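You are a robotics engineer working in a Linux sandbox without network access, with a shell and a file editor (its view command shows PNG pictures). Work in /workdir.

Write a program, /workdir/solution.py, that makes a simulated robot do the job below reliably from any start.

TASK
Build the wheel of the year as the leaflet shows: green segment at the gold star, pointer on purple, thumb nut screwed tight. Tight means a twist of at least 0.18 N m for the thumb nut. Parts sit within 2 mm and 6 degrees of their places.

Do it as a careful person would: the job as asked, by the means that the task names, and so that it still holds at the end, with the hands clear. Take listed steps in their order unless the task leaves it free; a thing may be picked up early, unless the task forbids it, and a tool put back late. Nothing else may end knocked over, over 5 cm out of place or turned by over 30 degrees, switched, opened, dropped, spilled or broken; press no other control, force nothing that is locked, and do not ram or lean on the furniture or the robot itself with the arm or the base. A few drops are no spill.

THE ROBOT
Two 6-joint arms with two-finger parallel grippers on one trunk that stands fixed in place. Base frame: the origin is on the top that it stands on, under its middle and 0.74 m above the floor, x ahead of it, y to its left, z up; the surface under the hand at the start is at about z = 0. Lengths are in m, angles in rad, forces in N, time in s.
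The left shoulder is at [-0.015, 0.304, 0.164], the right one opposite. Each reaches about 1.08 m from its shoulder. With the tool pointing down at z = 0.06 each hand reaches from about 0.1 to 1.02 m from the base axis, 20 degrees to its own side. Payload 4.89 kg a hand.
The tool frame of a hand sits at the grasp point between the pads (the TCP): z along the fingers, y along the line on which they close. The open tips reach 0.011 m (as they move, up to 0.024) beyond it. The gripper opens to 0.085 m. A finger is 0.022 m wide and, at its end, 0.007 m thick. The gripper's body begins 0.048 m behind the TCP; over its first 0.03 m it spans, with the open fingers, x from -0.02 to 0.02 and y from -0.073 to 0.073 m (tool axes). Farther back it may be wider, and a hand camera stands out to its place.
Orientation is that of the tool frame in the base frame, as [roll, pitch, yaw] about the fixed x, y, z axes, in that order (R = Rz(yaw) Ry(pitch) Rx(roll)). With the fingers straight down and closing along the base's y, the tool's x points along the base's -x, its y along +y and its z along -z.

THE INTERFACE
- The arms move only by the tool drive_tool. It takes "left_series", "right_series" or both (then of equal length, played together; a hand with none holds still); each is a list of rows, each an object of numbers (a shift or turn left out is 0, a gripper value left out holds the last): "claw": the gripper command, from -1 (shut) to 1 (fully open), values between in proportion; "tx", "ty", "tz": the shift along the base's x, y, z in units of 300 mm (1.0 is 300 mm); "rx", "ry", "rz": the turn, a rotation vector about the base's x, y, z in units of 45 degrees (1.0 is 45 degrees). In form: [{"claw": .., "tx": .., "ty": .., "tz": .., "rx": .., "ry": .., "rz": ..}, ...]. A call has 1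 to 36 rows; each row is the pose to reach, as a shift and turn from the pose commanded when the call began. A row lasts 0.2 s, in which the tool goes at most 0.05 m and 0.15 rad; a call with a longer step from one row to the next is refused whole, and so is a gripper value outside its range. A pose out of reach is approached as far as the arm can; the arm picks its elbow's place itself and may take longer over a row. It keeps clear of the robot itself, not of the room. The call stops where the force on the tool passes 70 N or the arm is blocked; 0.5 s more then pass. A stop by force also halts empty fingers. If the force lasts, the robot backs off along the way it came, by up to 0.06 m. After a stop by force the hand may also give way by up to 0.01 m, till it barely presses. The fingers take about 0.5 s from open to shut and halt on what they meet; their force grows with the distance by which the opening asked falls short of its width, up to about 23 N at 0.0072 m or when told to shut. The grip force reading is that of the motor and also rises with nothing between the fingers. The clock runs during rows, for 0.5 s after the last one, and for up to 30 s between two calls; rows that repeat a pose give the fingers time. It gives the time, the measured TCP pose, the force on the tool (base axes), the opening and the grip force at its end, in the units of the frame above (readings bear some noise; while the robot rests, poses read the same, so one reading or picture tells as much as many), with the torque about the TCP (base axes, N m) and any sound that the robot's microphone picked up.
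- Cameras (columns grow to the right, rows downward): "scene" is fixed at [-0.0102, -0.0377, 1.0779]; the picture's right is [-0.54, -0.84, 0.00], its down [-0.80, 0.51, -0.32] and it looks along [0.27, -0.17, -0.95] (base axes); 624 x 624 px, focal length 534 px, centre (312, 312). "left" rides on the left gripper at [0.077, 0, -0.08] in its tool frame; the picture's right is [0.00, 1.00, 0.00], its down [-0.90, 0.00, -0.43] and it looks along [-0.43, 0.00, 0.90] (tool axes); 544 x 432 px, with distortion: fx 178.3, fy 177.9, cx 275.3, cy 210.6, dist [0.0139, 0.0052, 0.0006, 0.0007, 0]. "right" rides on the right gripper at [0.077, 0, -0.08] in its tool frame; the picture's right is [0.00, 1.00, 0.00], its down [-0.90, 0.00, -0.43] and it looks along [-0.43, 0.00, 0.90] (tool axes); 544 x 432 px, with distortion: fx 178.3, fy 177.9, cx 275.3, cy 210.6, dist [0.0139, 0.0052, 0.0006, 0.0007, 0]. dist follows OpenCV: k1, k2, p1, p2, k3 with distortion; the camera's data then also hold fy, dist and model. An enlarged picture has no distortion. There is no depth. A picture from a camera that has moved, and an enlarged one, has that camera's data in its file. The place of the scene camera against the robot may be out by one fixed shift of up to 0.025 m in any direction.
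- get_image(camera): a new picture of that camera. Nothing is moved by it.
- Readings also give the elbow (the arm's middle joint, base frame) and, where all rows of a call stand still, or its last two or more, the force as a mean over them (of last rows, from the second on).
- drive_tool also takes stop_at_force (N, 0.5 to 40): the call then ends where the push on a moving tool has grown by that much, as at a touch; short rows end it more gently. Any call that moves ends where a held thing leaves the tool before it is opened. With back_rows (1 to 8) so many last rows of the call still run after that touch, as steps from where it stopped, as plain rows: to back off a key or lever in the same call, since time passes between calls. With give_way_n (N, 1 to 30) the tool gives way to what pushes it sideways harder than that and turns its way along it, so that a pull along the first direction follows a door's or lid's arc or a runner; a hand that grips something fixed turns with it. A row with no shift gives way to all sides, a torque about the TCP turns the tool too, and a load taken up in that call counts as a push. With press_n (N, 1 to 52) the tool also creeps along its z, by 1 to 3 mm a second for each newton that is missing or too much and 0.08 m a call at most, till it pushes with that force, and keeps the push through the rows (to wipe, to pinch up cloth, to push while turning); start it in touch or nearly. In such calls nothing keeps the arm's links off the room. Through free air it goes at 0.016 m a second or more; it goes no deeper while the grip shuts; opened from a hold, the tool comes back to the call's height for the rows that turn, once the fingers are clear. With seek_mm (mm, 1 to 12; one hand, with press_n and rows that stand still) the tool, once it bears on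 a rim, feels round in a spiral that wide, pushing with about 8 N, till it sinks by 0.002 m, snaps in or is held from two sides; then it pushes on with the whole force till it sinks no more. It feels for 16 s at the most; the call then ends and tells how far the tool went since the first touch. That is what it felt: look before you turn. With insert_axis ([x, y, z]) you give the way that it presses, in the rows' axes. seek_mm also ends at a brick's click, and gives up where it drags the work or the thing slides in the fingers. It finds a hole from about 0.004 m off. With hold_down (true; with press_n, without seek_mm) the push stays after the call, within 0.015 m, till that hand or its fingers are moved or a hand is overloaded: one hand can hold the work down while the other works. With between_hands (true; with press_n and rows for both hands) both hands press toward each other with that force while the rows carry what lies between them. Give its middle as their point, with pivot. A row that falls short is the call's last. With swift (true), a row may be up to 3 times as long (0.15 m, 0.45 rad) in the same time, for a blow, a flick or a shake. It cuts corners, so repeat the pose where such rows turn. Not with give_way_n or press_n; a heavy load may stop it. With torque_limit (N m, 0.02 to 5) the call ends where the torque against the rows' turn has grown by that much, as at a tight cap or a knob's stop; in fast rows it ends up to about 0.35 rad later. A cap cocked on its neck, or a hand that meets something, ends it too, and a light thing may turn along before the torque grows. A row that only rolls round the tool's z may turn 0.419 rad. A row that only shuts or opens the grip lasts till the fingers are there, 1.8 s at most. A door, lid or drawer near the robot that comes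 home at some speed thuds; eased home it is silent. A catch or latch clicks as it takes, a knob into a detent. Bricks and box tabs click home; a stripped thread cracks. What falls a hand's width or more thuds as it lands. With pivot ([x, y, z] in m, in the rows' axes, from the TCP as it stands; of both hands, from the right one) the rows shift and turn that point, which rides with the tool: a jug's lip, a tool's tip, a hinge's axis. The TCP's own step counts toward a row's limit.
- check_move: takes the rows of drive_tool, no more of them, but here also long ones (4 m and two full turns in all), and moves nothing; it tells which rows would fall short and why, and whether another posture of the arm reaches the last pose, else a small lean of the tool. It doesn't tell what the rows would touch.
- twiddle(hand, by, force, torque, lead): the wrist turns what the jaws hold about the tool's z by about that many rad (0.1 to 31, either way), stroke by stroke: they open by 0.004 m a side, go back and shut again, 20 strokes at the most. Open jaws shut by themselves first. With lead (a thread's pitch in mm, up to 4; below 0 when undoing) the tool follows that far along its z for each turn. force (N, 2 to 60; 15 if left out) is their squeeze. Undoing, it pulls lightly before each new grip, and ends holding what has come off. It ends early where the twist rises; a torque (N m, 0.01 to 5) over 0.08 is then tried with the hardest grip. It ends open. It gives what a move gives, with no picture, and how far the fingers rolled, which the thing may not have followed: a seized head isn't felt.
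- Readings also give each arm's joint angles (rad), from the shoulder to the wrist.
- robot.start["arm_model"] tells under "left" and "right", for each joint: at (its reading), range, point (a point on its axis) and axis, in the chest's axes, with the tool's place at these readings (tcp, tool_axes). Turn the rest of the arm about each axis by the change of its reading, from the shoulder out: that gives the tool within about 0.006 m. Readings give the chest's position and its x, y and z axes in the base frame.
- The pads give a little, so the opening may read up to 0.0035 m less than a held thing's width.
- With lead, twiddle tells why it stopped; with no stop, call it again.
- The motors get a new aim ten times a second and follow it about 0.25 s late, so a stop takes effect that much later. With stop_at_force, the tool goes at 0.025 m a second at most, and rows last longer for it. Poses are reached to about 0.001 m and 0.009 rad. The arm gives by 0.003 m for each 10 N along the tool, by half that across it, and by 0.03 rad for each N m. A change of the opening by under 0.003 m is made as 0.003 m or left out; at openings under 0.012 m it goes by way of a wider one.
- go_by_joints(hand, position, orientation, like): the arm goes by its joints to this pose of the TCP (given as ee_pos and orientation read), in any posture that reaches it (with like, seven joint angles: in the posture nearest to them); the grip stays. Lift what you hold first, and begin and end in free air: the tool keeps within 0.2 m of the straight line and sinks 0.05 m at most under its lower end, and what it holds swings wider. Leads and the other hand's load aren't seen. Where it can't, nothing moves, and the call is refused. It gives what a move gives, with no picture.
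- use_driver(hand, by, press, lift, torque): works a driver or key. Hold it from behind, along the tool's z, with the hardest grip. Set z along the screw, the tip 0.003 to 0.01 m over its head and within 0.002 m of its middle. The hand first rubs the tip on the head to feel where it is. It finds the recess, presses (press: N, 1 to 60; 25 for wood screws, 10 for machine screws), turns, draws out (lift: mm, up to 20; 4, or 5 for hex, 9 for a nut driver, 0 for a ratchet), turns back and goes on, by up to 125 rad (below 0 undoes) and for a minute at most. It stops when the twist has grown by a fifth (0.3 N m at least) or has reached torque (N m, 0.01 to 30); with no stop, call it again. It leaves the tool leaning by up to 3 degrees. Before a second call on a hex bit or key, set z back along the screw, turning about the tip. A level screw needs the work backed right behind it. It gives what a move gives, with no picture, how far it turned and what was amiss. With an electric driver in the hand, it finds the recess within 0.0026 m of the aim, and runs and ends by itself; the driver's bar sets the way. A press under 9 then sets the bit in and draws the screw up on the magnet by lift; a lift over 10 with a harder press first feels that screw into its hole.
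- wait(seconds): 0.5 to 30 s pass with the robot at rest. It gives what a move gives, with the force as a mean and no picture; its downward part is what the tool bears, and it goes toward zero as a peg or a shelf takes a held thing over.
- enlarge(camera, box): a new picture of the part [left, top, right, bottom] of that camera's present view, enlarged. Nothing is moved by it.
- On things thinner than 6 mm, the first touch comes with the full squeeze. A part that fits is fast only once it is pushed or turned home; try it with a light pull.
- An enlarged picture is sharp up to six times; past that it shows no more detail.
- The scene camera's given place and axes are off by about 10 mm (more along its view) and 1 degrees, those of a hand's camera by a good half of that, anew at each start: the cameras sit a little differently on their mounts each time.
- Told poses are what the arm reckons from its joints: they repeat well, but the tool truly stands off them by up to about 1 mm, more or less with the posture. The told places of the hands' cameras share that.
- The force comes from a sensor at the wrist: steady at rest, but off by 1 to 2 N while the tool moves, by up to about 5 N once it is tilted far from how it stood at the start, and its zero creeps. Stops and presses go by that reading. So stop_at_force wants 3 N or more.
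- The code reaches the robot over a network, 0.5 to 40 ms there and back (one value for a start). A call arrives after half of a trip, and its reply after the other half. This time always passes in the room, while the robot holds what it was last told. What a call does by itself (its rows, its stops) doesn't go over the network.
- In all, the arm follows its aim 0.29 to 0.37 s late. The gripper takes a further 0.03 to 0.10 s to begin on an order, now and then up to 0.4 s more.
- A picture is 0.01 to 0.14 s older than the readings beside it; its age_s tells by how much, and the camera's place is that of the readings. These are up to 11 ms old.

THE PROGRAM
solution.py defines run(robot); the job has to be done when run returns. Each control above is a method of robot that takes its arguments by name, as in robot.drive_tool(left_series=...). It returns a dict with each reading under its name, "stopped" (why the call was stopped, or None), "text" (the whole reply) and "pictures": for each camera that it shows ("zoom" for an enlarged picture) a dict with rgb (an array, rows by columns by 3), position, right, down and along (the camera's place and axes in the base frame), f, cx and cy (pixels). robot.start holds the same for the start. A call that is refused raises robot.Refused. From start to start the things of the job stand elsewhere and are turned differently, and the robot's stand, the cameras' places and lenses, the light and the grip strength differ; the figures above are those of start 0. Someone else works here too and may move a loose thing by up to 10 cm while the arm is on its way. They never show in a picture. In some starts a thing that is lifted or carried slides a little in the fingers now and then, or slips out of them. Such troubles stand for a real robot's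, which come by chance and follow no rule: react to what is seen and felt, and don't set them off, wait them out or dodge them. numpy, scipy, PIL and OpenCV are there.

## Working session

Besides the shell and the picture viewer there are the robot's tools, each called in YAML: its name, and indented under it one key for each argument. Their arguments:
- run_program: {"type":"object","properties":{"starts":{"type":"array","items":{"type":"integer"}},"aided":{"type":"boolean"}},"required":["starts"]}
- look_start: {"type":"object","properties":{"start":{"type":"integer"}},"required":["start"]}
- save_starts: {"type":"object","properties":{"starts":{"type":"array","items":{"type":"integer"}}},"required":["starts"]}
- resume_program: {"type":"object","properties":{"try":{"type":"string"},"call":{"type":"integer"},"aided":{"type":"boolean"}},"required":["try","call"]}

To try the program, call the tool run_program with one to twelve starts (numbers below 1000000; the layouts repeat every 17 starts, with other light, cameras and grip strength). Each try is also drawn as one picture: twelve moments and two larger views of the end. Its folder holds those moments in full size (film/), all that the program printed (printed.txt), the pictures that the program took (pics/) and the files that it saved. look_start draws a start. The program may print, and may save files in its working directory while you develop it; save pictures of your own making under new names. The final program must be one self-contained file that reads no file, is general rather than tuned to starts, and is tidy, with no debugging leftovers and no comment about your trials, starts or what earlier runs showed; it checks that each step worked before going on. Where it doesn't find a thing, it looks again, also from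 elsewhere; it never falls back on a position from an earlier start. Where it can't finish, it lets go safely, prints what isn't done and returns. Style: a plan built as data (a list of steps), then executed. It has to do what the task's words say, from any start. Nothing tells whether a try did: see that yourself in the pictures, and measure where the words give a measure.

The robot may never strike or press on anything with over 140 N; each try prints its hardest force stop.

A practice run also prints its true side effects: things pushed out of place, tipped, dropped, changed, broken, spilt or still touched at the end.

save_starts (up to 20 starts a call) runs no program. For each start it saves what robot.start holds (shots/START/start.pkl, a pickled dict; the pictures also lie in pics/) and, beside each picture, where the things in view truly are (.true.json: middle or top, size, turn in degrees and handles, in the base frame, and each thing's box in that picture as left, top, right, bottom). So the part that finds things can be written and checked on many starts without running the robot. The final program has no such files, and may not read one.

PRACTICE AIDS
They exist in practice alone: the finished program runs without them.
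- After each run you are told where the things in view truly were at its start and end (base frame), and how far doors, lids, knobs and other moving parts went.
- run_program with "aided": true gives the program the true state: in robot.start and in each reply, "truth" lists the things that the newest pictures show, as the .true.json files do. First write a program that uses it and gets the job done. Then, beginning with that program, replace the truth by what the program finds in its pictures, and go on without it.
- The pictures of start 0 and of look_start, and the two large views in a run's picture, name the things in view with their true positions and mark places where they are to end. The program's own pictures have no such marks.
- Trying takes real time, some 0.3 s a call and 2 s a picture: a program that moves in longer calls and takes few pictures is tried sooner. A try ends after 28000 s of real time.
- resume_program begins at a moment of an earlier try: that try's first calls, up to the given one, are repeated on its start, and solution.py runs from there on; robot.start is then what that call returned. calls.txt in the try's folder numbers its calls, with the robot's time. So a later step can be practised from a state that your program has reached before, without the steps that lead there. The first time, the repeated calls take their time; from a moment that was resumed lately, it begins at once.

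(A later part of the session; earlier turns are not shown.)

```bash
cd /workdir && cat src/f_job.py | head -520
```

```text
# ---------------------------------------------------------------- the job

ATTEMPTS = 10
CARRY_HEIGHT = 0.048  # of a carried part's underside
# Heights above its seat at which a part is lined up, may first touch, and comes to rest unturned.
HOVER = {SEGMENT: 0.028, POINTER: 0.029, NUT: 0.020}
ENTRY = {SEGMENT: 0.0175, POINTER: 0.012, NUT: 0.0125}
REST = {SEGMENT: 0.0, POINTER: 0.0, NUT: 0.007}
TWIST, PITCH = 0.28, 0.00125

# Where the hands look from, for the left arm: x, y, yaw. The right arm's are mirrored.
LOOKOUTS = ((0.38, 0.04, 0.0), (0.40, 0.38, 1.4), (0.22, -0.25, -1.5))
MORE_LOOKOUTS = ((0.28, 0.22, 2.2), (0.48, 0.25, 0.3), (0.42, 0.55, 0.6), (0.30, -0.34, -0.4), (0.25, 0.0, 2.0))
# Yaw and offsets from the disc's middle for the pictures that calibrate a camera.
CALIBRATION = ((1.0, 0.02, 0.04, 0.14), (0.3, 0.02, -0.05, 0.11), (-0.4, 0.03, 0.05, 0.12), (-1.0, 0.02, -0.04, 0.15),
               (0.0, 0.02, 0.0, 0.2))


@dataclass
class Load:
    """A part in the fingers, and its pose in the tool frame."""
    part: Part
    hold: np.ndarray


class Builder:
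    def __init__(self, robot):
        self.robot = robot
        self.arms = {side: Arm(robot, side) for side in ("left", "right")}
        self.arm = self.arms["left"]
        self.bench = Bench()
        self.grips = {shape: grips_of(shape) for shape in (SEGMENT, POINTER, NUT)}
        self.grips_used = Counter()
        self.load = None

    # ---- getting about

    def get_ready(self):
        for arm in sorted(self.arms.values(), key=lambda arm: abs(arm.pose[1, 3])):
            arm.stand_aside()

    def work_with(self, arm, place=None):
        """Makes room for an arm to work at a place, or anywhere."""
        other = self.arms["right" if arm.side == "left" else "left"]
        if place is None or max(other.sign * pose[1, 3] for pose in (place, self.bench.disc)) > 0.13:
            if not other.parked and not arm.parked:
                arm.stand_aside()
            other.park()
        other.stand_aside()
        arm.unpark()
        self.arm = arm

    def travel(self, target):
        """Goes to a pose by the lowest, shortest way that is in reach and clear of the clutter."""
        arm, load = self.arm, self.load
        floor = max(CARRY_HEIGHT - (target @ load.hold)[2, 3], 0) + target[2, 3] if load else 0.11
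        usual = self.bench.crowding([arm.pose, target]).max()

        def cost(option):
            way, detour = option
            crossing = arm.path(way[1:4]) or [target]
            hits_stud = bool(load) and self.bench.hits_stud([pose @ load.hold for pose in crossing])
            return np.maximum(self.bench.crowding(crossing) - usual, 0).sum() + detour + 100 * hits_stud

        for way, _ in sorted(arm.ways_to(target, floor), key=cost):
            if arm.can_follow(way):
                return arm.follow(way)
        raise OutOfReach(f"the {arm.side} arm has no way to {target[:3, 3].round(2)}")

    def visit(self, poses):
        """Goes to each of the poses that is in reach, and yields there."""
        for pose in poses:
            try:
                self.travel(pose)
            except OutOfReach:
                continue
            yield pose

    def withdraw(self):
        self.clear_hand()
        self.arm.stand_aside()

    # ---- looking

    def lookouts(self, places):
        return [shift(x, self.arm.sign * y, HIGH) @ turn(z=self.arm.sign * yaw) @ DOWN for x, y, yaw in places]

    def viewpoints(self, place):
        """Poses that show a place from several sides."""
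        yaw = heading(self.arm.pose @ DOWN) - 0.5 * self.arm.polar(self.arm.pose)[3]
        poses = [shift(*place[:2, 3]) @ turn(z=yaw + spin) @ shift(0.02, 0, 0.2) @ DOWN
                 for spin in (0.6, -0.6, -1.7, 1.7, 2.8)]
        return [pose if self.bench.crowding([pose])[0] < 0.5 else at_height(pose, HIGH) for pose in poses]

    def sight_disc(self, poses):
        for pose in self.visit(poses + self.lookouts(LOOKOUTS + MORE_LOOKOUTS)):
            below = shift(*apply(pose, (0.05, 0, 0))[:2])
            view = self.arm.look(below, 0.28)
            disc, quality = find_disc(view, below, 0.22)
            if quality > FAIR:
                return view, disc
        raise Setback("the disc is not to be seen")

    def find_disc_again(self):
        _, disc = self.sight_disc(self.viewpoints(self.bench.disc)[:2])
        self.bench.move_disc(on_table(disc))

    def calibrate(self):
        arm = self.arm
        arm.mount_error = np.eye(4)
        view, disc = self.sight_disc([])
        around = apply(disc, np.c_[circle(DISC_RADIUS + 0.02, count=90), np.zeros(90)])
        arm.table_colour = chroma(np.median(view.colours(around), axis=0))
        sightings = [(view, disc)]
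        middle = shift(*disc[:2, 3])
        for _ in self.visit([middle @ turn(z=yaw) @ shift(*offset) @ DOWN for yaw, *offset in CALIBRATION]):
            arm.mount_error, disc = solve_mount(sightings)
            view = arm.look(middle, 0.13)
            seen, quality = find_disc(view, disc, 0.03)
            if quality > SURE and gap(seen, disc) < 0.02 and abs(wrap(heading(seen) - heading(disc))) < 0.1:
                sightings.append((view, seen))
            if len(sightings) == 5:
                break
        if len(sightings) < 4:
            raise Setback(f"too few clear pictures to calibrate the {arm.side} camera")
        arm.mount_error, self.bench.disc = solve_mount(sightings)

    def look_both_ways(self):
        for across in (-0.16, 0.16):
            centre = shift(*apply(self.arm.pose, (0.04, across, 0))[:2])
            view = self.arm.look(centre, 0.19)
            self.bench.scan(view, centre, 0.24)
            self.bench.map_clutter(view)

    def survey(self, side):
        self.work_with(self.arms[side])
        self.calibrate()
        for _ in self.visit(self.lookouts(LOOKOUTS)):
            self.look_both_ways()

    def look_round(self, shape, place):
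        """Looks round a place for a stray part, however it lies. Tells whether there is one."""
        centre, views = shift(*place[:2, 3]), []
        for _ in self.visit(self.viewpoints(centre)):
            views.append(self.arm.look(centre, 0.14))
            if len(views) > 1 and self.bench.scan_for_stray(views, shape, centre, 0.13):
                return True
        return False

    def search(self, name):
        """Looks over the whole table, and on the disc, until the part is found."""
        for arm in sorted(self.arms.values(), key=lambda arm: arm is not self.arm):
            self.work_with(arm)
            for _ in self.visit(self.lookouts(MORE_LOOKOUTS + LOOKOUTS)):
                self.look_both_ways()
                if self.bench.part(name):
                    return
            if self.look_round(SHAPES[name], self.bench.disc) and self.bench.part(name):
                return
        raise Setback(f"the {name} part is not to be seen")

    def find_again(self, part, place):
        """Forgets a part that is not where it was thought to be, and looks for it round a place."""
        self.bench.parts.remove(part)
        self.look_round(part.shape, place)

    def check_place(self, part):
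        """Looks at a loose part from close by, and corrects its pose. Tells by how much."""
        view, before = self.arm.look(part.pose, 0.06), part.pose
        guesses = [before, *candidates(view, part.shape, before, 0.02, 2, np.radians(np.arange(-20, 21, 5)))]
        pose, quality = best_fit(view, part.shape, guesses, IN_PLANE, (0.002, 0.004))
        if quality < SURE:
            self.find_again(part, before)
            raise Setback("the part was not where it had been seen")
        part.seen(view, pose, quality, close=True)
        return gap(before, pose)

    def is_seated(self, view, shape, seat):
        pose, quality = fit([view], shape, seat, IN_PLANE, 0.002)
        return quality > FAIR and gap(pose, seat) < 0.0018 and np.linalg.norm(rotation_between(seat, pose)) < 0.08

    # ---- handling

    def plan_grip(self, name, part, grips, goal):
        """Brings out an arm that can take the part to its goal, and gives the best grip for that."""
        def strain(arm):
            radius = arm.polar(part.pose @ DOWN)[1]
            return max(radius - 0.85, 0.26 - radius, 0), radius

        def cost(grip):
            poses = [place @ grip.pose for place in (part.pose, goal)]
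            rolls = sum(self.arm.polar(pose)[3] ** 2 for pose in poses)
            return (self.bench.crowding(poses).sum() + 1000 * self.bench.obstruction(part, grip) + 2000 * grip.wobble
                    + 10 * grip.lean + 0.02 * rolls + 0.5 * self.grips_used[name, grip])

        for arm in sorted(self.arms.values(), key=strain) if grips else ():
            self.work_with(arm, part.pose)
            for grip in sorted(grips, key=cost):
                poses = [place @ grip.pose for place in (part.pose, goal)]
                if all(arm.can_reach(shift(z=0.065) @ pose, pose) for pose in poses):
                    self.grips_used[name, grip] += 1
                    return grip
        raise OutOfReach(f"neither arm reaches the {name} part")

    def pick(self, name, part, grip):
        arm, shape = self.arm, part.shape
        self.travel(shift(z=0.065) @ part.pose @ grip.pose)
        self.check_place(part)
        for _ in range(3):
            arm.glide(part.pose @ shift(z=shape.height + 0.005) @ grip.pose, opening=grip.opening)
            if self.check_place(part) < 0.003:
                break
        if self.bench.part(name) is not part:
            raise Setback(f"from close by, this is not the {name} part")
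        arm.glide(part.pose @ grip.pose, 0.004, stop_at_force=5)
        if (inverse(part.pose) @ arm.pose)[2, 3] - grip.pose[2, 3] < shape.height - 0.006:
            arm.set_opening(0)
            if -0.004 - 8 * grip.wobble < arm.opening - grip.width < 0.004:
                self.load, arm.laden = Load(part, inverse(arm.pose) @ part.pose), True
                arm.glide(shift(z=0.025) @ arm.pose, 0.015)
                return
        part.missed_grips += 1
        self.let_go(grip.opening)
        raise Setback(f"the fingers did not get round the {name} part")

    def fetch(self, name, part):
        """Takes up a part so that it can be seated. One that lies awkwardly is moved out first."""
        def grip_for_seating():
            grips = [grip for grip in self.grips[part.shape]
                     if grip.can_seat and self.bench.obstruction(part, grip) < 0.004 and part.missed_grips < 2]
            return self.plan_grip(name, part, grips, self.bench.seat(name))

        try:
            grip = grip_for_seating()
        except OutOfReach:
            spot = self.free_spot(part)
            self.pick(name, part, self.plan_grip(name, part, self.grips[part.shape], spot))
            self.set_down(spot)
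            grip = grip_for_seating()
        self.pick(name, part, grip)

    def free_spot(self, part):
        return self.bench.free_spot(part, [arm.base for arm in self.arms.values()])

    def let_go(self, opening=None):
        arm = self.arm
        self.load, arm.laden = None, False
        arm.set_opening(opening or arm.opening + 0.012)
        arm.glide(shift(z=0.06) @ arm.pose)

    def set_down(self, spot):
        """Puts the held part on the table."""
        part, target = self.load.part, spot @ inverse(self.load.hold)
        self.travel(shift(z=0.025) @ target)
        self.arm.glide(shift(z=-0.001) @ target, 0.002, stop_at_force=4)
        self.let_go()
        part.pose, part.missed_grips = spot, 0

    def clear_hand(self):
        """After a setback: puts a held part down, or finds a dropped one."""
        arm, load = self.arm, self.load
        if not load:
            return
        arm.read(self.robot.wait(seconds=0.5))
        if arm.opening < EMPTY:
            self.let_go(FULL_OPENING)
            self.find_again(load.part, arm.pose)
        else:
            self.set_down(load.part.pose if lies_flat(load.part.pose) else self.free_spot(load.part))

    def measure_hold(self, view):
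        """Finds the held part in a picture; it may have slid or tipped in the fingers."""
        load, shape = self.load, self.load.part.shape
        guesses = [shift(z=-slide) @ self.arm.pose @ load.hold @ turn(y=tip)
                   for slide, tip in product((0, 0.004, 0.008), (0, -0.2, 0.2))]
        held, quality = best_fit(view, shape, guesses, FREE if shape is NUT else IN_FINGERS, (0.002, 0.006))
        if quality < SURE:
            raise Setback("the part is not seen in the fingers")
        load.hold = inverse(self.arm.pose) @ held
        return held

    def hover_pose(self, name):
        return shift(z=HOVER[SHAPES[name]]) @ self.bench.seat(name) @ inverse(self.load.hold)

    def line_up(self, name):
        """Brings the held part exactly above its seat, by seeing both in one picture."""
        arm = self.arm
        for _ in range(5):
            view = arm.look(shift(*(arm.pose[:3, 3] + self.bench.disc[:3, 3]) / 2), 0.1)
            held = self.measure_hold(view)
            if not self.bench.fit_disc(view.without((SHAPES[name], held))):
                self.find_disc_again()
                self.travel(self.hover_pose(name))
                continue
            goal = self.hover_pose(name)
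            if gap(arm.pose, goal) < 0.0012 and np.linalg.norm(rotation_between(arm.pose, goal)) < 0.03:
                return
            arm.glide(goal)
        raise Setback(f"the {name} part cannot be lined up with its seat")

    def lower_home(self, name):
        """Lowers the part onto its seat, feeling its way if it catches. Tells whether it got there."""
        arm, shape = self.arm, SHAPES[name]
        home = self.bench.seat(name) @ inverse(self.load.hold)

        def is_home():
            return arm.pose[2, 3] - home[2, 3] < REST[shape] + 0.0028

        heights = np.r_[ENTRY[shape], np.arange(ENTRY[shape], REST[shape] - 0.004, -0.002)]
        arm.drive([shift(z=z) @ home for z in heights], stop_at_force=5)
        if not is_home():
            arm.drive([arm.pose] * 3, press_n=12, seek_mm=2, insert_axis=[0, 0, -1])
        return is_home()

    def place(self, name):
        self.travel(self.hover_pose(name))
        for _ in range(3):
            self.line_up(name)
            if self.lower_home(name):
                return
            self.arm.glide(at_height(self.arm.pose, self.hover_pose(name)[2, 3]), 0.01)
        raise Setback(f"the {name} part does not go onto its seat")

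    def mount(self, name):
        self.clear_hand()
        if not self.bench.part(name):
            self.search(name)
        part = self.bench.part(name)
        self.fetch(name, part)
        self.place(name)
        if part.shape is NUT:
            self.turn_nut(2 * np.pi)
        self.let_go()
        part.pose = shift(z=max(REST[part.shape] - PITCH, 0)) @ self.bench.seat(name)
        part.mounted = True
        if not self.is_seated(self.arm.look(part.pose, 0.06), part.shape, part.pose) and self.doubtful({name: part.pose}):
            self.find_again(part, part.pose)
            raise Setback(f"the {name} part is not seated")

    # ---- the nut

    def turn_nut(self, angle):
        """Screws the nut down by an angle, or up if below 0. Tells whether it has become tight."""
        reply = self.robot.twiddle(hand=self.arm.side, by=float(angle), force=15, torque=TWIST,
                                   lead=float(1000 * PITCH * np.sign(angle)))
        return "torque asked for" in (self.arm.read(reply)["stopped"] or "")

    def nut_height(self):
        """How far the nut stands above its seat."""
        self.travel(shift(*self.bench.disc[:2, 3], 0.135) @ turn(z=heading(self.arm.pose @ DOWN)) @ DOWN)
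        view = self.arm.look(self.bench.disc, 0.11)
        if not self.bench.fit_disc(view):
            self.find_disc_again()
            raise Setback("the disc was not where it had been seen")
        seat = self.bench.seat("nut")
        pose, quality = best_fit(view, NUT, [shift(z=z) @ seat for z in (0, 0.003, 0.006)], UP_AND_DOWN, [0.002])
        if quality < FAIR:
            raise Setback("the nut is not seen on the stud")
        self.bench.part("nut").pose = pose
        return pose[2, 3] - seat[2, 3]

    def work_nut(self, angle):
        """Takes the nut where it stands, well above the pointer, turns it and lets go."""
        arm = self.arm
        grip = Grip(NUT, heading(arm.pose @ DOWN))
        target = shift(*self.bench.part("nut").pose[:3, 3]) @ shift(z=0.003) @ grip.pose
        arm.glide(shift(z=0.02) @ target, opening=grip.opening)
        arm.glide(target, 0.004, stop_at_force=5)
        tight = self.turn_nut(angle)
        self.let_go()
        return tight

    def tighten(self):
        height = self.nut_height()
        for _ in range(4):
            tight = self.work_nut(min(2 * np.pi * (height / PITCH + 1), 20))
            height = self.nut_height()
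            if tight and height < 0.002:
                return
            if tight:
                self.work_nut(-2 * np.pi)
                raise Setback("the nut binds before it is down")
        raise Setback("the nut does not become tight")

    # ---- checking

    def doubtful(self, places):
        """The names of those parts that no picture of the wheel shows in their places."""
        places = {name: inverse(self.bench.disc) @ pose for name, pose in places.items()}
        for _ in self.visit(self.viewpoints(self.bench.disc)):
            view = self.arm.look(self.bench.disc, 0.12)
            if not self.bench.fit_disc(view):
                self.find_disc_again()
                continue
            places = {name: pose for name, pose in places.items()
                      if not self.is_seated(view, SHAPES[name], self.bench.disc @ pose)}
            if not places:
                break
        return list(places)

    def inspect(self, *names):
        amiss = self.doubtful({name: self.bench.seat(name) for name in names})
        if amiss and "pointer" not in names:
            for name in amiss:
                if self.bench.part(name):
                    self.bench.part(name).mounted = False
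                self.mount(name)
        if amiss:
            raise Setback("not seen in place: " + ", ".join(amiss))


def carry_out(builder, step, *arguments):
    """Attempts a step until it has worked. Tells whether it has."""
    for _ in range(ATTEMPTS):
        try:
            getattr(builder, step)(*arguments)
            return True
        except (Setback, builder.robot.Refused) as setback:
            print(step, *arguments, "-", setback)
    return False


def run(robot):
    builder = Builder(robot)
    for index, step in enumerate(PLAN):
        if not carry_out(builder, *step):
            carry_out(builder, "withdraw")
            print("Not done:", "; ".join(" ".join(step) for step in PLAN[index:] if step != ("withdraw",)))
            return
    print("The wheel is built: segments and pointer seen in place, thumb nut tight.")
```

```bash
cd /workdir && cat src/c_vision.py src/d_arm.py
```

```text
# ---------------------------------------------------------------- seeing

# How far a fit may stray from its guess: three shifts and three turns in the part's frame.
IN_PLANE = np.array([1e-2, 1e-2, 3e-5, 1e-4, 1e-4, 0.2])
IN_FINGERS = np.array([1e-2, 1e-2, 1e-2, 1e-3, 0.2, 0.2])
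UP_AND_DOWN = np.array([1e-4, 1e-4, 1e-2, 1e-4, 1e-4, 1e-4])
FREE = np.array([1e-2, 1e-2, 1e-2, 0.2, 0.2, 0.2])


def chroma(rgb):
    """Hue and saturation as one complex number."""
    rgb = np.asarray(rgb, float)
    return rgb @ np.exp(2j * np.pi / 3 * np.arange(3)) / np.maximum(rgb.max(axis=-1), 1)


def told_camera(picture):
    pose = shift(*picture["position"])
    pose[:3, :3] = Rotation.from_matrix(np.c_[picture["right"], picture["down"], picture["along"]]).as_matrix()
    return pose


class View:
    """An undistorted picture of a hand camera, with the parts that the gripper hides masked."""

    def __init__(self, picture, arm):
        self.told = told_camera(picture)
        self.camera, self.table_colour = self.told @ arm.mount_error, arm.table_colour
        self.f, self.centre = picture["f"], np.array([picture["cx"], picture["cy"]]) - 0.5
        self.rgb = np.ascontiguousarray(picture["rgb"][..., :3])
        self.level = self.rgb.astype(np.float32) + 30
        self.tone = np.log(self.level)
        self.clear = np.zeros(self.rgb.shape[:2], np.uint8)
        self.clear[3:-3, 3:-3] = 1
        for block in gripper_blocks(arm.opening):
            self.hide(apply(arm.pose, block))

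    def project(self, points):
        local = apply(inverse(self.camera), points)
        return self.f * local[..., :2] / np.maximum(local[..., 2:], 1e-3) + self.centre

    def hide(self, corners):
        hull = cv2.convexHull(np.round(self.project(corners)).astype(np.int32))
        cv2.fillConvexPoly(self.clear, hull, 0)

    def without(self, *things):
        """The same view with these things (shape, pose) masked as well."""
        view = copy(self)
        view.clear = self.clear.copy()
        for shape, pose in things:
            view.hide(apply(pose, shape.corners))
        return view

    @staticmethod
    def pick(image, pixels):
        pixels = np.clip(pixels, -9, 9999).astype(np.float32)
        grid = pixels.reshape(len(pixels), -1, 2)
        values = cv2.remap(image, grid, None, cv2.INTER_LINEAR, borderMode=cv2.BORDER_REPLICATE)
        return values.reshape(pixels.shape[:-1] + image.shape[2:])

    def sees(self, points):
        return self.pick(self.clear, self.project(points)) > 0

    def colours(self, points):
        """The colours at those of the points that are in sight."""
        return self.pick(self.rgb, self.project(points))[self.sees(points)].astype(float)

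    def shows_table(self, points):
        return abs(chroma(self.pick(self.rgb, self.project(points))) - self.table_colour) < 0.13

    def pixel_size(self, point):
        return max(apply(inverse(self.camera), point)[2], 0.02) / self.f

    def edges_near(self, pixels, normals, reach):
        """The offset to the nearest clear edge along each normal, in pixels, and its strength."""
        offsets = np.arange(-reach - 2, reach + 2.01, 0.5)
        line = pixels[:, None] + offsets[:, None] * normals[:, None]
        along = normals[:, None, ::-1] * (1, -1)
        profile = sum(self.pick(self.level, line + side * along) for side in (-1, 0, 1))
        profile /= profile.mean(axis=1, keepdims=True)
        slope = 2 * np.linalg.norm(ndimage.gaussian_filter1d(profile, 1.6, axis=1, order=1), axis=2)
        before, middle, after = slope[:, 3:-5], slope[:, 4:-4], slope[:, 5:-3]
        strength = middle ** 2 / (middle ** 2 + 0.05 ** 2) * (middle >= before) * (middle > after)
        merit = strength * middle ** 0.25 * np.exp(-0.5 * (offsets[4:-4] / (0.7 * reach)) ** 2)
        best = np.arange(len(pixels)), merit.argmax(axis=1)
        bend = np.minimum(before[best] - 2 * middle[best] + after[best], -1e-9)
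        fraction = np.clip(0.5 * (before[best] - after[best]) / bend, -0.5, 0.5)
        return offsets[4:-4][best[1]] + 0.5 * fraction, strength[best]


def edge_terms(view, shape, pose, reach):
    """Linearised distances from a shape's visible edges to those in the picture."""
    points, normals = apply(pose, shape.edges[:, :3]), shape.edges[:, 3:6] @ pose[:3, :3].T
    sight = view.camera[:3, 3] - points
    facing = (sight * normals).sum(axis=1) / np.linalg.norm(sight, axis=1)
    keep = view.sees(points) & ((shape.edges[:, 6] == 0) | (facing > 0.15))
    if keep.sum() < 8:
        return np.zeros((0, 6)), np.zeros(0), np.zeros(0)
    points, pixels = points[keep], view.project(points[keep])
    along = view.project(points + 1e-4 * np.cross(pose[:3, 2], normals[keep])) - pixels
    across = along[:, ::-1] * (1, -1) / np.linalg.norm(along, axis=1, keepdims=True)
    size = view.pixel_size(pose[:3, 3])
    offsets, strength = view.edges_near(pixels, across, max(reach / size, 1.5))
    moved = [view.project(apply(pose @ nudge(1e-5 * axis), shape.edges[keep, :3])) for axis in np.eye(6)]
    slopes = np.stack([((m - pixels) * across).sum(axis=1) / 1e-5 for m in moved], axis=1)
    return slopes * size, offsets * size, strength


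def fit(views, shape, guess, leeway, reach=0.004):
    """Fits a shape's edges to the pictures. Gives its pose and the share of edges that match."""
    pose = guess
    fine = max(0.0003, 0.6 * min(view.pixel_size(guess[:3, 3]) for view in views))
    for scale in np.r_[np.geomspace(max(reach, 2 * fine), 2 * fine, 7), 2 * fine, 2 * fine]:
        slopes, offsets, strength = map(np.concatenate, zip(*(edge_terms(v, shape, pose, scale) for v in views)))
        if len(offsets) < 20:
            return guess, 0.0
        relative = inverse(guess) @ pose
        strayed = np.r_[relative[:3, 3], rotation_between(np.eye(4), relative)]
        stiffness = (0.3 * scale / leeway) ** 2
        step = np.zeros(6)
        for _ in range(4):
            weights = strength / (1 + ((offsets - slopes @ step) / (0.3 * scale)) ** 2) ** 2
            step = np.linalg.solve((slopes.T * weights) @ slopes + np.diag(stiffness),
                                   slopes.T @ (weights * offsets) - stiffness * strayed)
        pose = pose @ nudge(step)
    return pose, float(np.mean((abs(offsets) < 1.3 * fine) & (strength > 0.3)))


def best_fit(view, shape, guesses, leeway, reaches):
    fits = [fit([view], shape, guess, leeway, reach) for guess, reach in product(guesses, reaches)]
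    return max(fits, key=lambda result: result[1])


def plane_grid(frame, half, step):
    axis = np.arange(-round(half / step), round(half / step) + 1) * step
    x, y = np.meshgrid(axis, axis, indexing="ij")
    return axis, apply(frame, np.stack([x, y, np.zeros_like(x)], axis=-1))


def candidates(view, shape, frame, half, count, turns=None):
    """The poses within a square on the frame's x-y plane where the shape's outline matches best."""
    turns = shape.turns if turns is None else turns
    step = np.clip(half / 100, 0.001, 0.0016)
    axis, points = plane_grid(frame @ shift(z=shape.height), half + shape.radius, step)
    blur = max(0.01, 0.4 * step / view.pixel_size(frame[:3, 3]))
    flat = view.pick(cv2.GaussianBlur(view.tone, (0, 0), blur), view.project(points))
    slope = (ndimage.gaussian_filter(flat, (1, 1, 0), order=(1, 0, 0))
             + 1j * ndimage.gaussian_filter(flat, (1, 1, 0), order=(0, 1, 0)))
    directions = (slope ** 2).sum(axis=2) / ((abs(slope) ** 2).sum(axis=2) + 0.04 ** 2) * view.sees(points)
    size = [fft.next_fast_len(len(axis))] * 2
    spectrum = fft.fft2(directions.astype(np.complex64), size)
    top = shape.edges[shape.edges[:, 2] == shape.height]
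    best, best_turn = np.zeros((2, *directions.shape))
    for angle in turns:
        cells = np.round(apply(turn(z=angle), top[:, :3])[:, :2] / step).astype(int)
        kernel = np.zeros(size, np.complex64)
        np.add.at(kernel, tuple(cells.T), ((top[:, 3] + 1j * top[:, 4]) * np.exp(1j * angle)) ** 2 / len(top))
        score = fft.ifft2(spectrum * fft.fft2(kernel).conj()).real[:len(axis), :len(axis)]
        best_turn[score > best] = angle
        best = np.maximum(best, score)
    inside = abs(axis) <= half
    best *= np.outer(inside, inside) * (best == ndimage.maximum_filter(best, 9))
    order = np.argsort(-best, axis=None)[:count]
    return [frame @ shift(axis[i], axis[j]) @ turn(z=best_turn[i, j])
            for i, j in zip(*np.unravel_index(order, best.shape)) if best[i, j] > 0.3]


# ---------------------------------------------------------------- moving

WRIST_OFFSET = 0.134  # the tool stands this far beside the plane of its arm
HIGH = 0.34           # with the TCP this high, the hand clears everything on the table

# The way to the parking place, between the arm's base and the mast: inward bearing, radius.
PARKING = ((0.9, 0.36), (1.55, 0.258), (2.85, 0.258), (3.1, 0.45))


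class Arm:
    """One arm with its gripper and camera."""

    def __init__(self, robot, side):
        self.robot, self.side, self.sign = robot, side, 1 if side == "left" else -1
        self.base = np.add(robot.start["arm_model"][side]["point"][0], robot.start["chest position"])[:2]
        self.read(robot.start)
        self.lens = robot.start["pictures"][side]
        self.camera_mount = inverse(self.pose) @ told_camera(self.lens)
        self.mount_error, self.table_colour = np.eye(4), None
        self.parked = self.laden = False

    def read(self, reply):
        self.pose = shift(*reply[f"{self.side}_ee_pos"])
        self.pose[:3, :3] = Rotation.from_euler("xyz", reply[f"{self.side}_orientation"]).as_matrix()
        self.opening = reply[f"{self.side}_width"]
        return reply

    def look(self, centre, half):
        """An enlarged picture of a level square."""
        height, width = self.lens["rgb"].shape[:2]
        square = np.array(list(product((-half, half), (-half, half), (0, 0.03))))
        local = apply(inverse(self.pose @ self.camera_mount @ self.mount_error), centre[:3, 3] + square)
        pixels = self.lens["f"] * local[:, :2] / np.maximum(local[:, 2:], 0.01) + (self.lens["cx"], self.lens["cy"])
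        low, high = (np.clip(p, 0, (width, height)).astype(int) for p in (pixels.min(axis=0), pixels.max(axis=0)))
        if (high - low).min() < 20:
            raise Setback("the place to look at is out of sight")
        picture = self.robot.enlarge(camera=self.side, box=[*low.tolist(), *high.tolist()])["pictures"]["zoom"]
        return View(picture, self)

    def plane(self, bearing, radius):
        """The heading of the arm's plane for a TCP at this bearing and radius."""
        return bearing + self.sign * np.arcsin(min(WRIST_OFFSET / radius, 1))

    def polar(self, pose):
        """A pose as bearing and radius about the base, height, wrist roll and lean (x, y)."""
        x, y = pose[:2, 3] - self.base
        bearing, radius = wrap(np.arctan2(y, x) + self.sign) - self.sign, np.hypot(x, y)
        upright = pose @ DOWN
        lean = np.array([-upright[1, 2], upright[0, 2]]) / np.sinc(tilt(upright) / np.pi)
        roll = wrap(heading(turn(*-lean) @ upright) - self.plane(bearing, radius))
        return np.array([bearing, radius, pose[2, 3], roll, *lean])

    def cartesian(self, polar):
        bearing, radius, z, roll, *lean = polar
        x, y = self.base + radius * np.array([np.cos(bearing), np.sin(bearing)])
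        return shift(x, y, z) @ turn(*lean) @ turn(z=self.plane(bearing, radius) + roll) @ DOWN

    def path(self, waypoints, stride=1.0):
        """Poses a row apart along polar waypoints, so that the wrist never passes its stop."""
        poses = []
        for a, b in zip(waypoints, waypoints[1:]):
            samples = [self.cartesian(polar) for polar in np.linspace(a, b, 9)]
            length = max(np.linalg.norm(q[:3, 3] - p[:3, 3]) for p, q in zip(samples, samples[1:]))
            angle = max(np.linalg.norm(rotation_between(p, q)) for p, q in zip(samples, samples[1:]))
            rows = 8 * max(length / (0.024 if self.laden else 0.045), angle / 0.135)
            poses += [self.cartesian(polar) for polar in np.linspace(a, b, int(np.ceil(rows / stride)) + 1)[1:]]
        return poses

    def rows(self, poses):
        rows, last = [], np.zeros(3)
        for pose in poses:
            vector = rotation_between(self.pose, pose)
            the_long_way = vector * (1 - 2 * np.pi / max(np.linalg.norm(vector), 1e-9))
            last = min(vector, the_long_way, key=lambda option: np.linalg.norm(option - last))
            values = np.r_[(pose[:3, 3] - self.pose[:3, 3]) / 0.3, last / (np.pi / 4)]
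            rows.append(dict(zip(("tx", "ty", "tz", "rx", "ry", "rz"), values.tolist())))
        return rows

    def can_follow(self, waypoints):
        waypoints = [self.polar(self.pose), *waypoints]
        stride = len(self.path(waypoints)) / (36 - len(waypoints))
        try:
            reply = self.robot.check_move(**{f"{self.side}_series": self.rows(self.path(waypoints, max(stride, 1)))})
        except self.robot.Refused:
            return False
        return "every row is in reach" in reply["text"]

    def drive(self, poses, opening=None, **options):
        claw = {} if opening is None else {"claw": float(np.clip(2 * opening / FULL_OPENING - 1, -1, 1))}
        rows = [{**row, **claw} for row in self.rows(poses)]
        stopped = self.read(self.robot.drive_tool(**{f"{self.side}_series": rows}, **options))["stopped"] or ""
        if self.laden and (self.opening < EMPTY or "left the tool" in stopped):
            raise Setback("the part has slipped from the fingers")
        return stopped

    def follow(self, waypoints):
        """Goes along polar waypoints and checks that the hand arrives."""
        poses = self.path([self.polar(self.pose), *waypoints])
        for first in range(0, len(poses), 34):
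            stretch = poses[first:first + 34]
            stopped = self.drive(stretch + stretch[-1:])
            if stopped or np.linalg.norm(stretch[-1][:3, 3] - self.pose[:3, 3]) > 0.008:
                raise Setback(f"the {self.side} hand did not arrive ({stopped or 'out of reach'})")

    def glide(self, target, step=0.03, **options):
        """A short straight move. Gives the reason if it was stopped."""
        move, vector = target[:3, 3] - self.pose[:3, 3], rotation_between(self.pose, target)
        count = int(max(np.linalg.norm(move) / step, np.linalg.norm(vector) / 0.1)) + 1
        attitude = shift(*-self.pose[:3, 3]) @ self.pose
        poses = [shift(*self.pose[:3, 3] + move * share) @ turn(*vector * share) @ attitude
                 for share in np.arange(1, count + 1) / count]
        return self.drive(poses + poses[-1:], **options)

    def set_opening(self, opening):
        self.drive([self.pose], opening)

    def ways_to(self, target, floor):
        """Ways to a pose that cross the table at the floor height or above, each with its detour."""
        start, end = self.polar(self.pose), self.polar(target)
        for height, bulge in product((floor, floor + 0.02, 0.2, HIGH), (0, -0.07, 0.07, -0.14)):
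            up, down = climb(start, height), climb(end, height)
            middle = (up[-1] + down[-1]) / 2 + (0, bulge, 0, 0, 0, 0)
            yield [*up, middle, *down[::-1], end], 4 * abs(height - floor) + abs(bulge)

    def can_reach(self, *poses):
        """Whether the hand could come down from above to the first pose and go on through the rest."""
        goals = [self.polar(pose) for pose in poses]
        return self.can_follow([*climb(self.polar(self.pose), HIGH), *climb(goals[0], HIGH)[::-1], *goals])

    def parking_way(self):
        return [np.array([-self.sign * bearing, radius, HIGH + 0.02, 0, 0, 0]) for bearing, radius in PARKING]

    def stand_aside(self):
        """Clears the middle of the table."""
        here = self.polar(self.pose)
        aside = np.array([-self.sign * 0.1, 0.33, HIGH + 0.02, np.clip(here[3], -2.5, 2.5), 0, 0])
        if not self.parked and abs(here - aside).max() > 0.03:
            self.follow([*climb(here, HIGH + 0.02), aside])

    def park(self):
        """Clears the arm's own side of the table as well."""
        if not self.parked:
            self.follow(climb(self.polar(self.pose), HIGH + 0.02) + self.parking_way())
            self.parked = True

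    def unpark(self):
        if self.parked:
            self.follow(self.parking_way()[::-1])
            self.parked = False


def climb(polar, height):
    """Polar waypoints up to a height: straight up at first, then within easy reach at that height."""
    height = max(height, polar[2])
    clear = np.r_[polar[:2], min(polar[2] + 0.06, height), polar[3:]]
    easy = np.clip(polar[1], 0.26, 0.96 - 0.6 * height) if height > clear[2] else polar[1]
    return [clear, np.r_[polar[0], easy, height, polar[3:]]]
```

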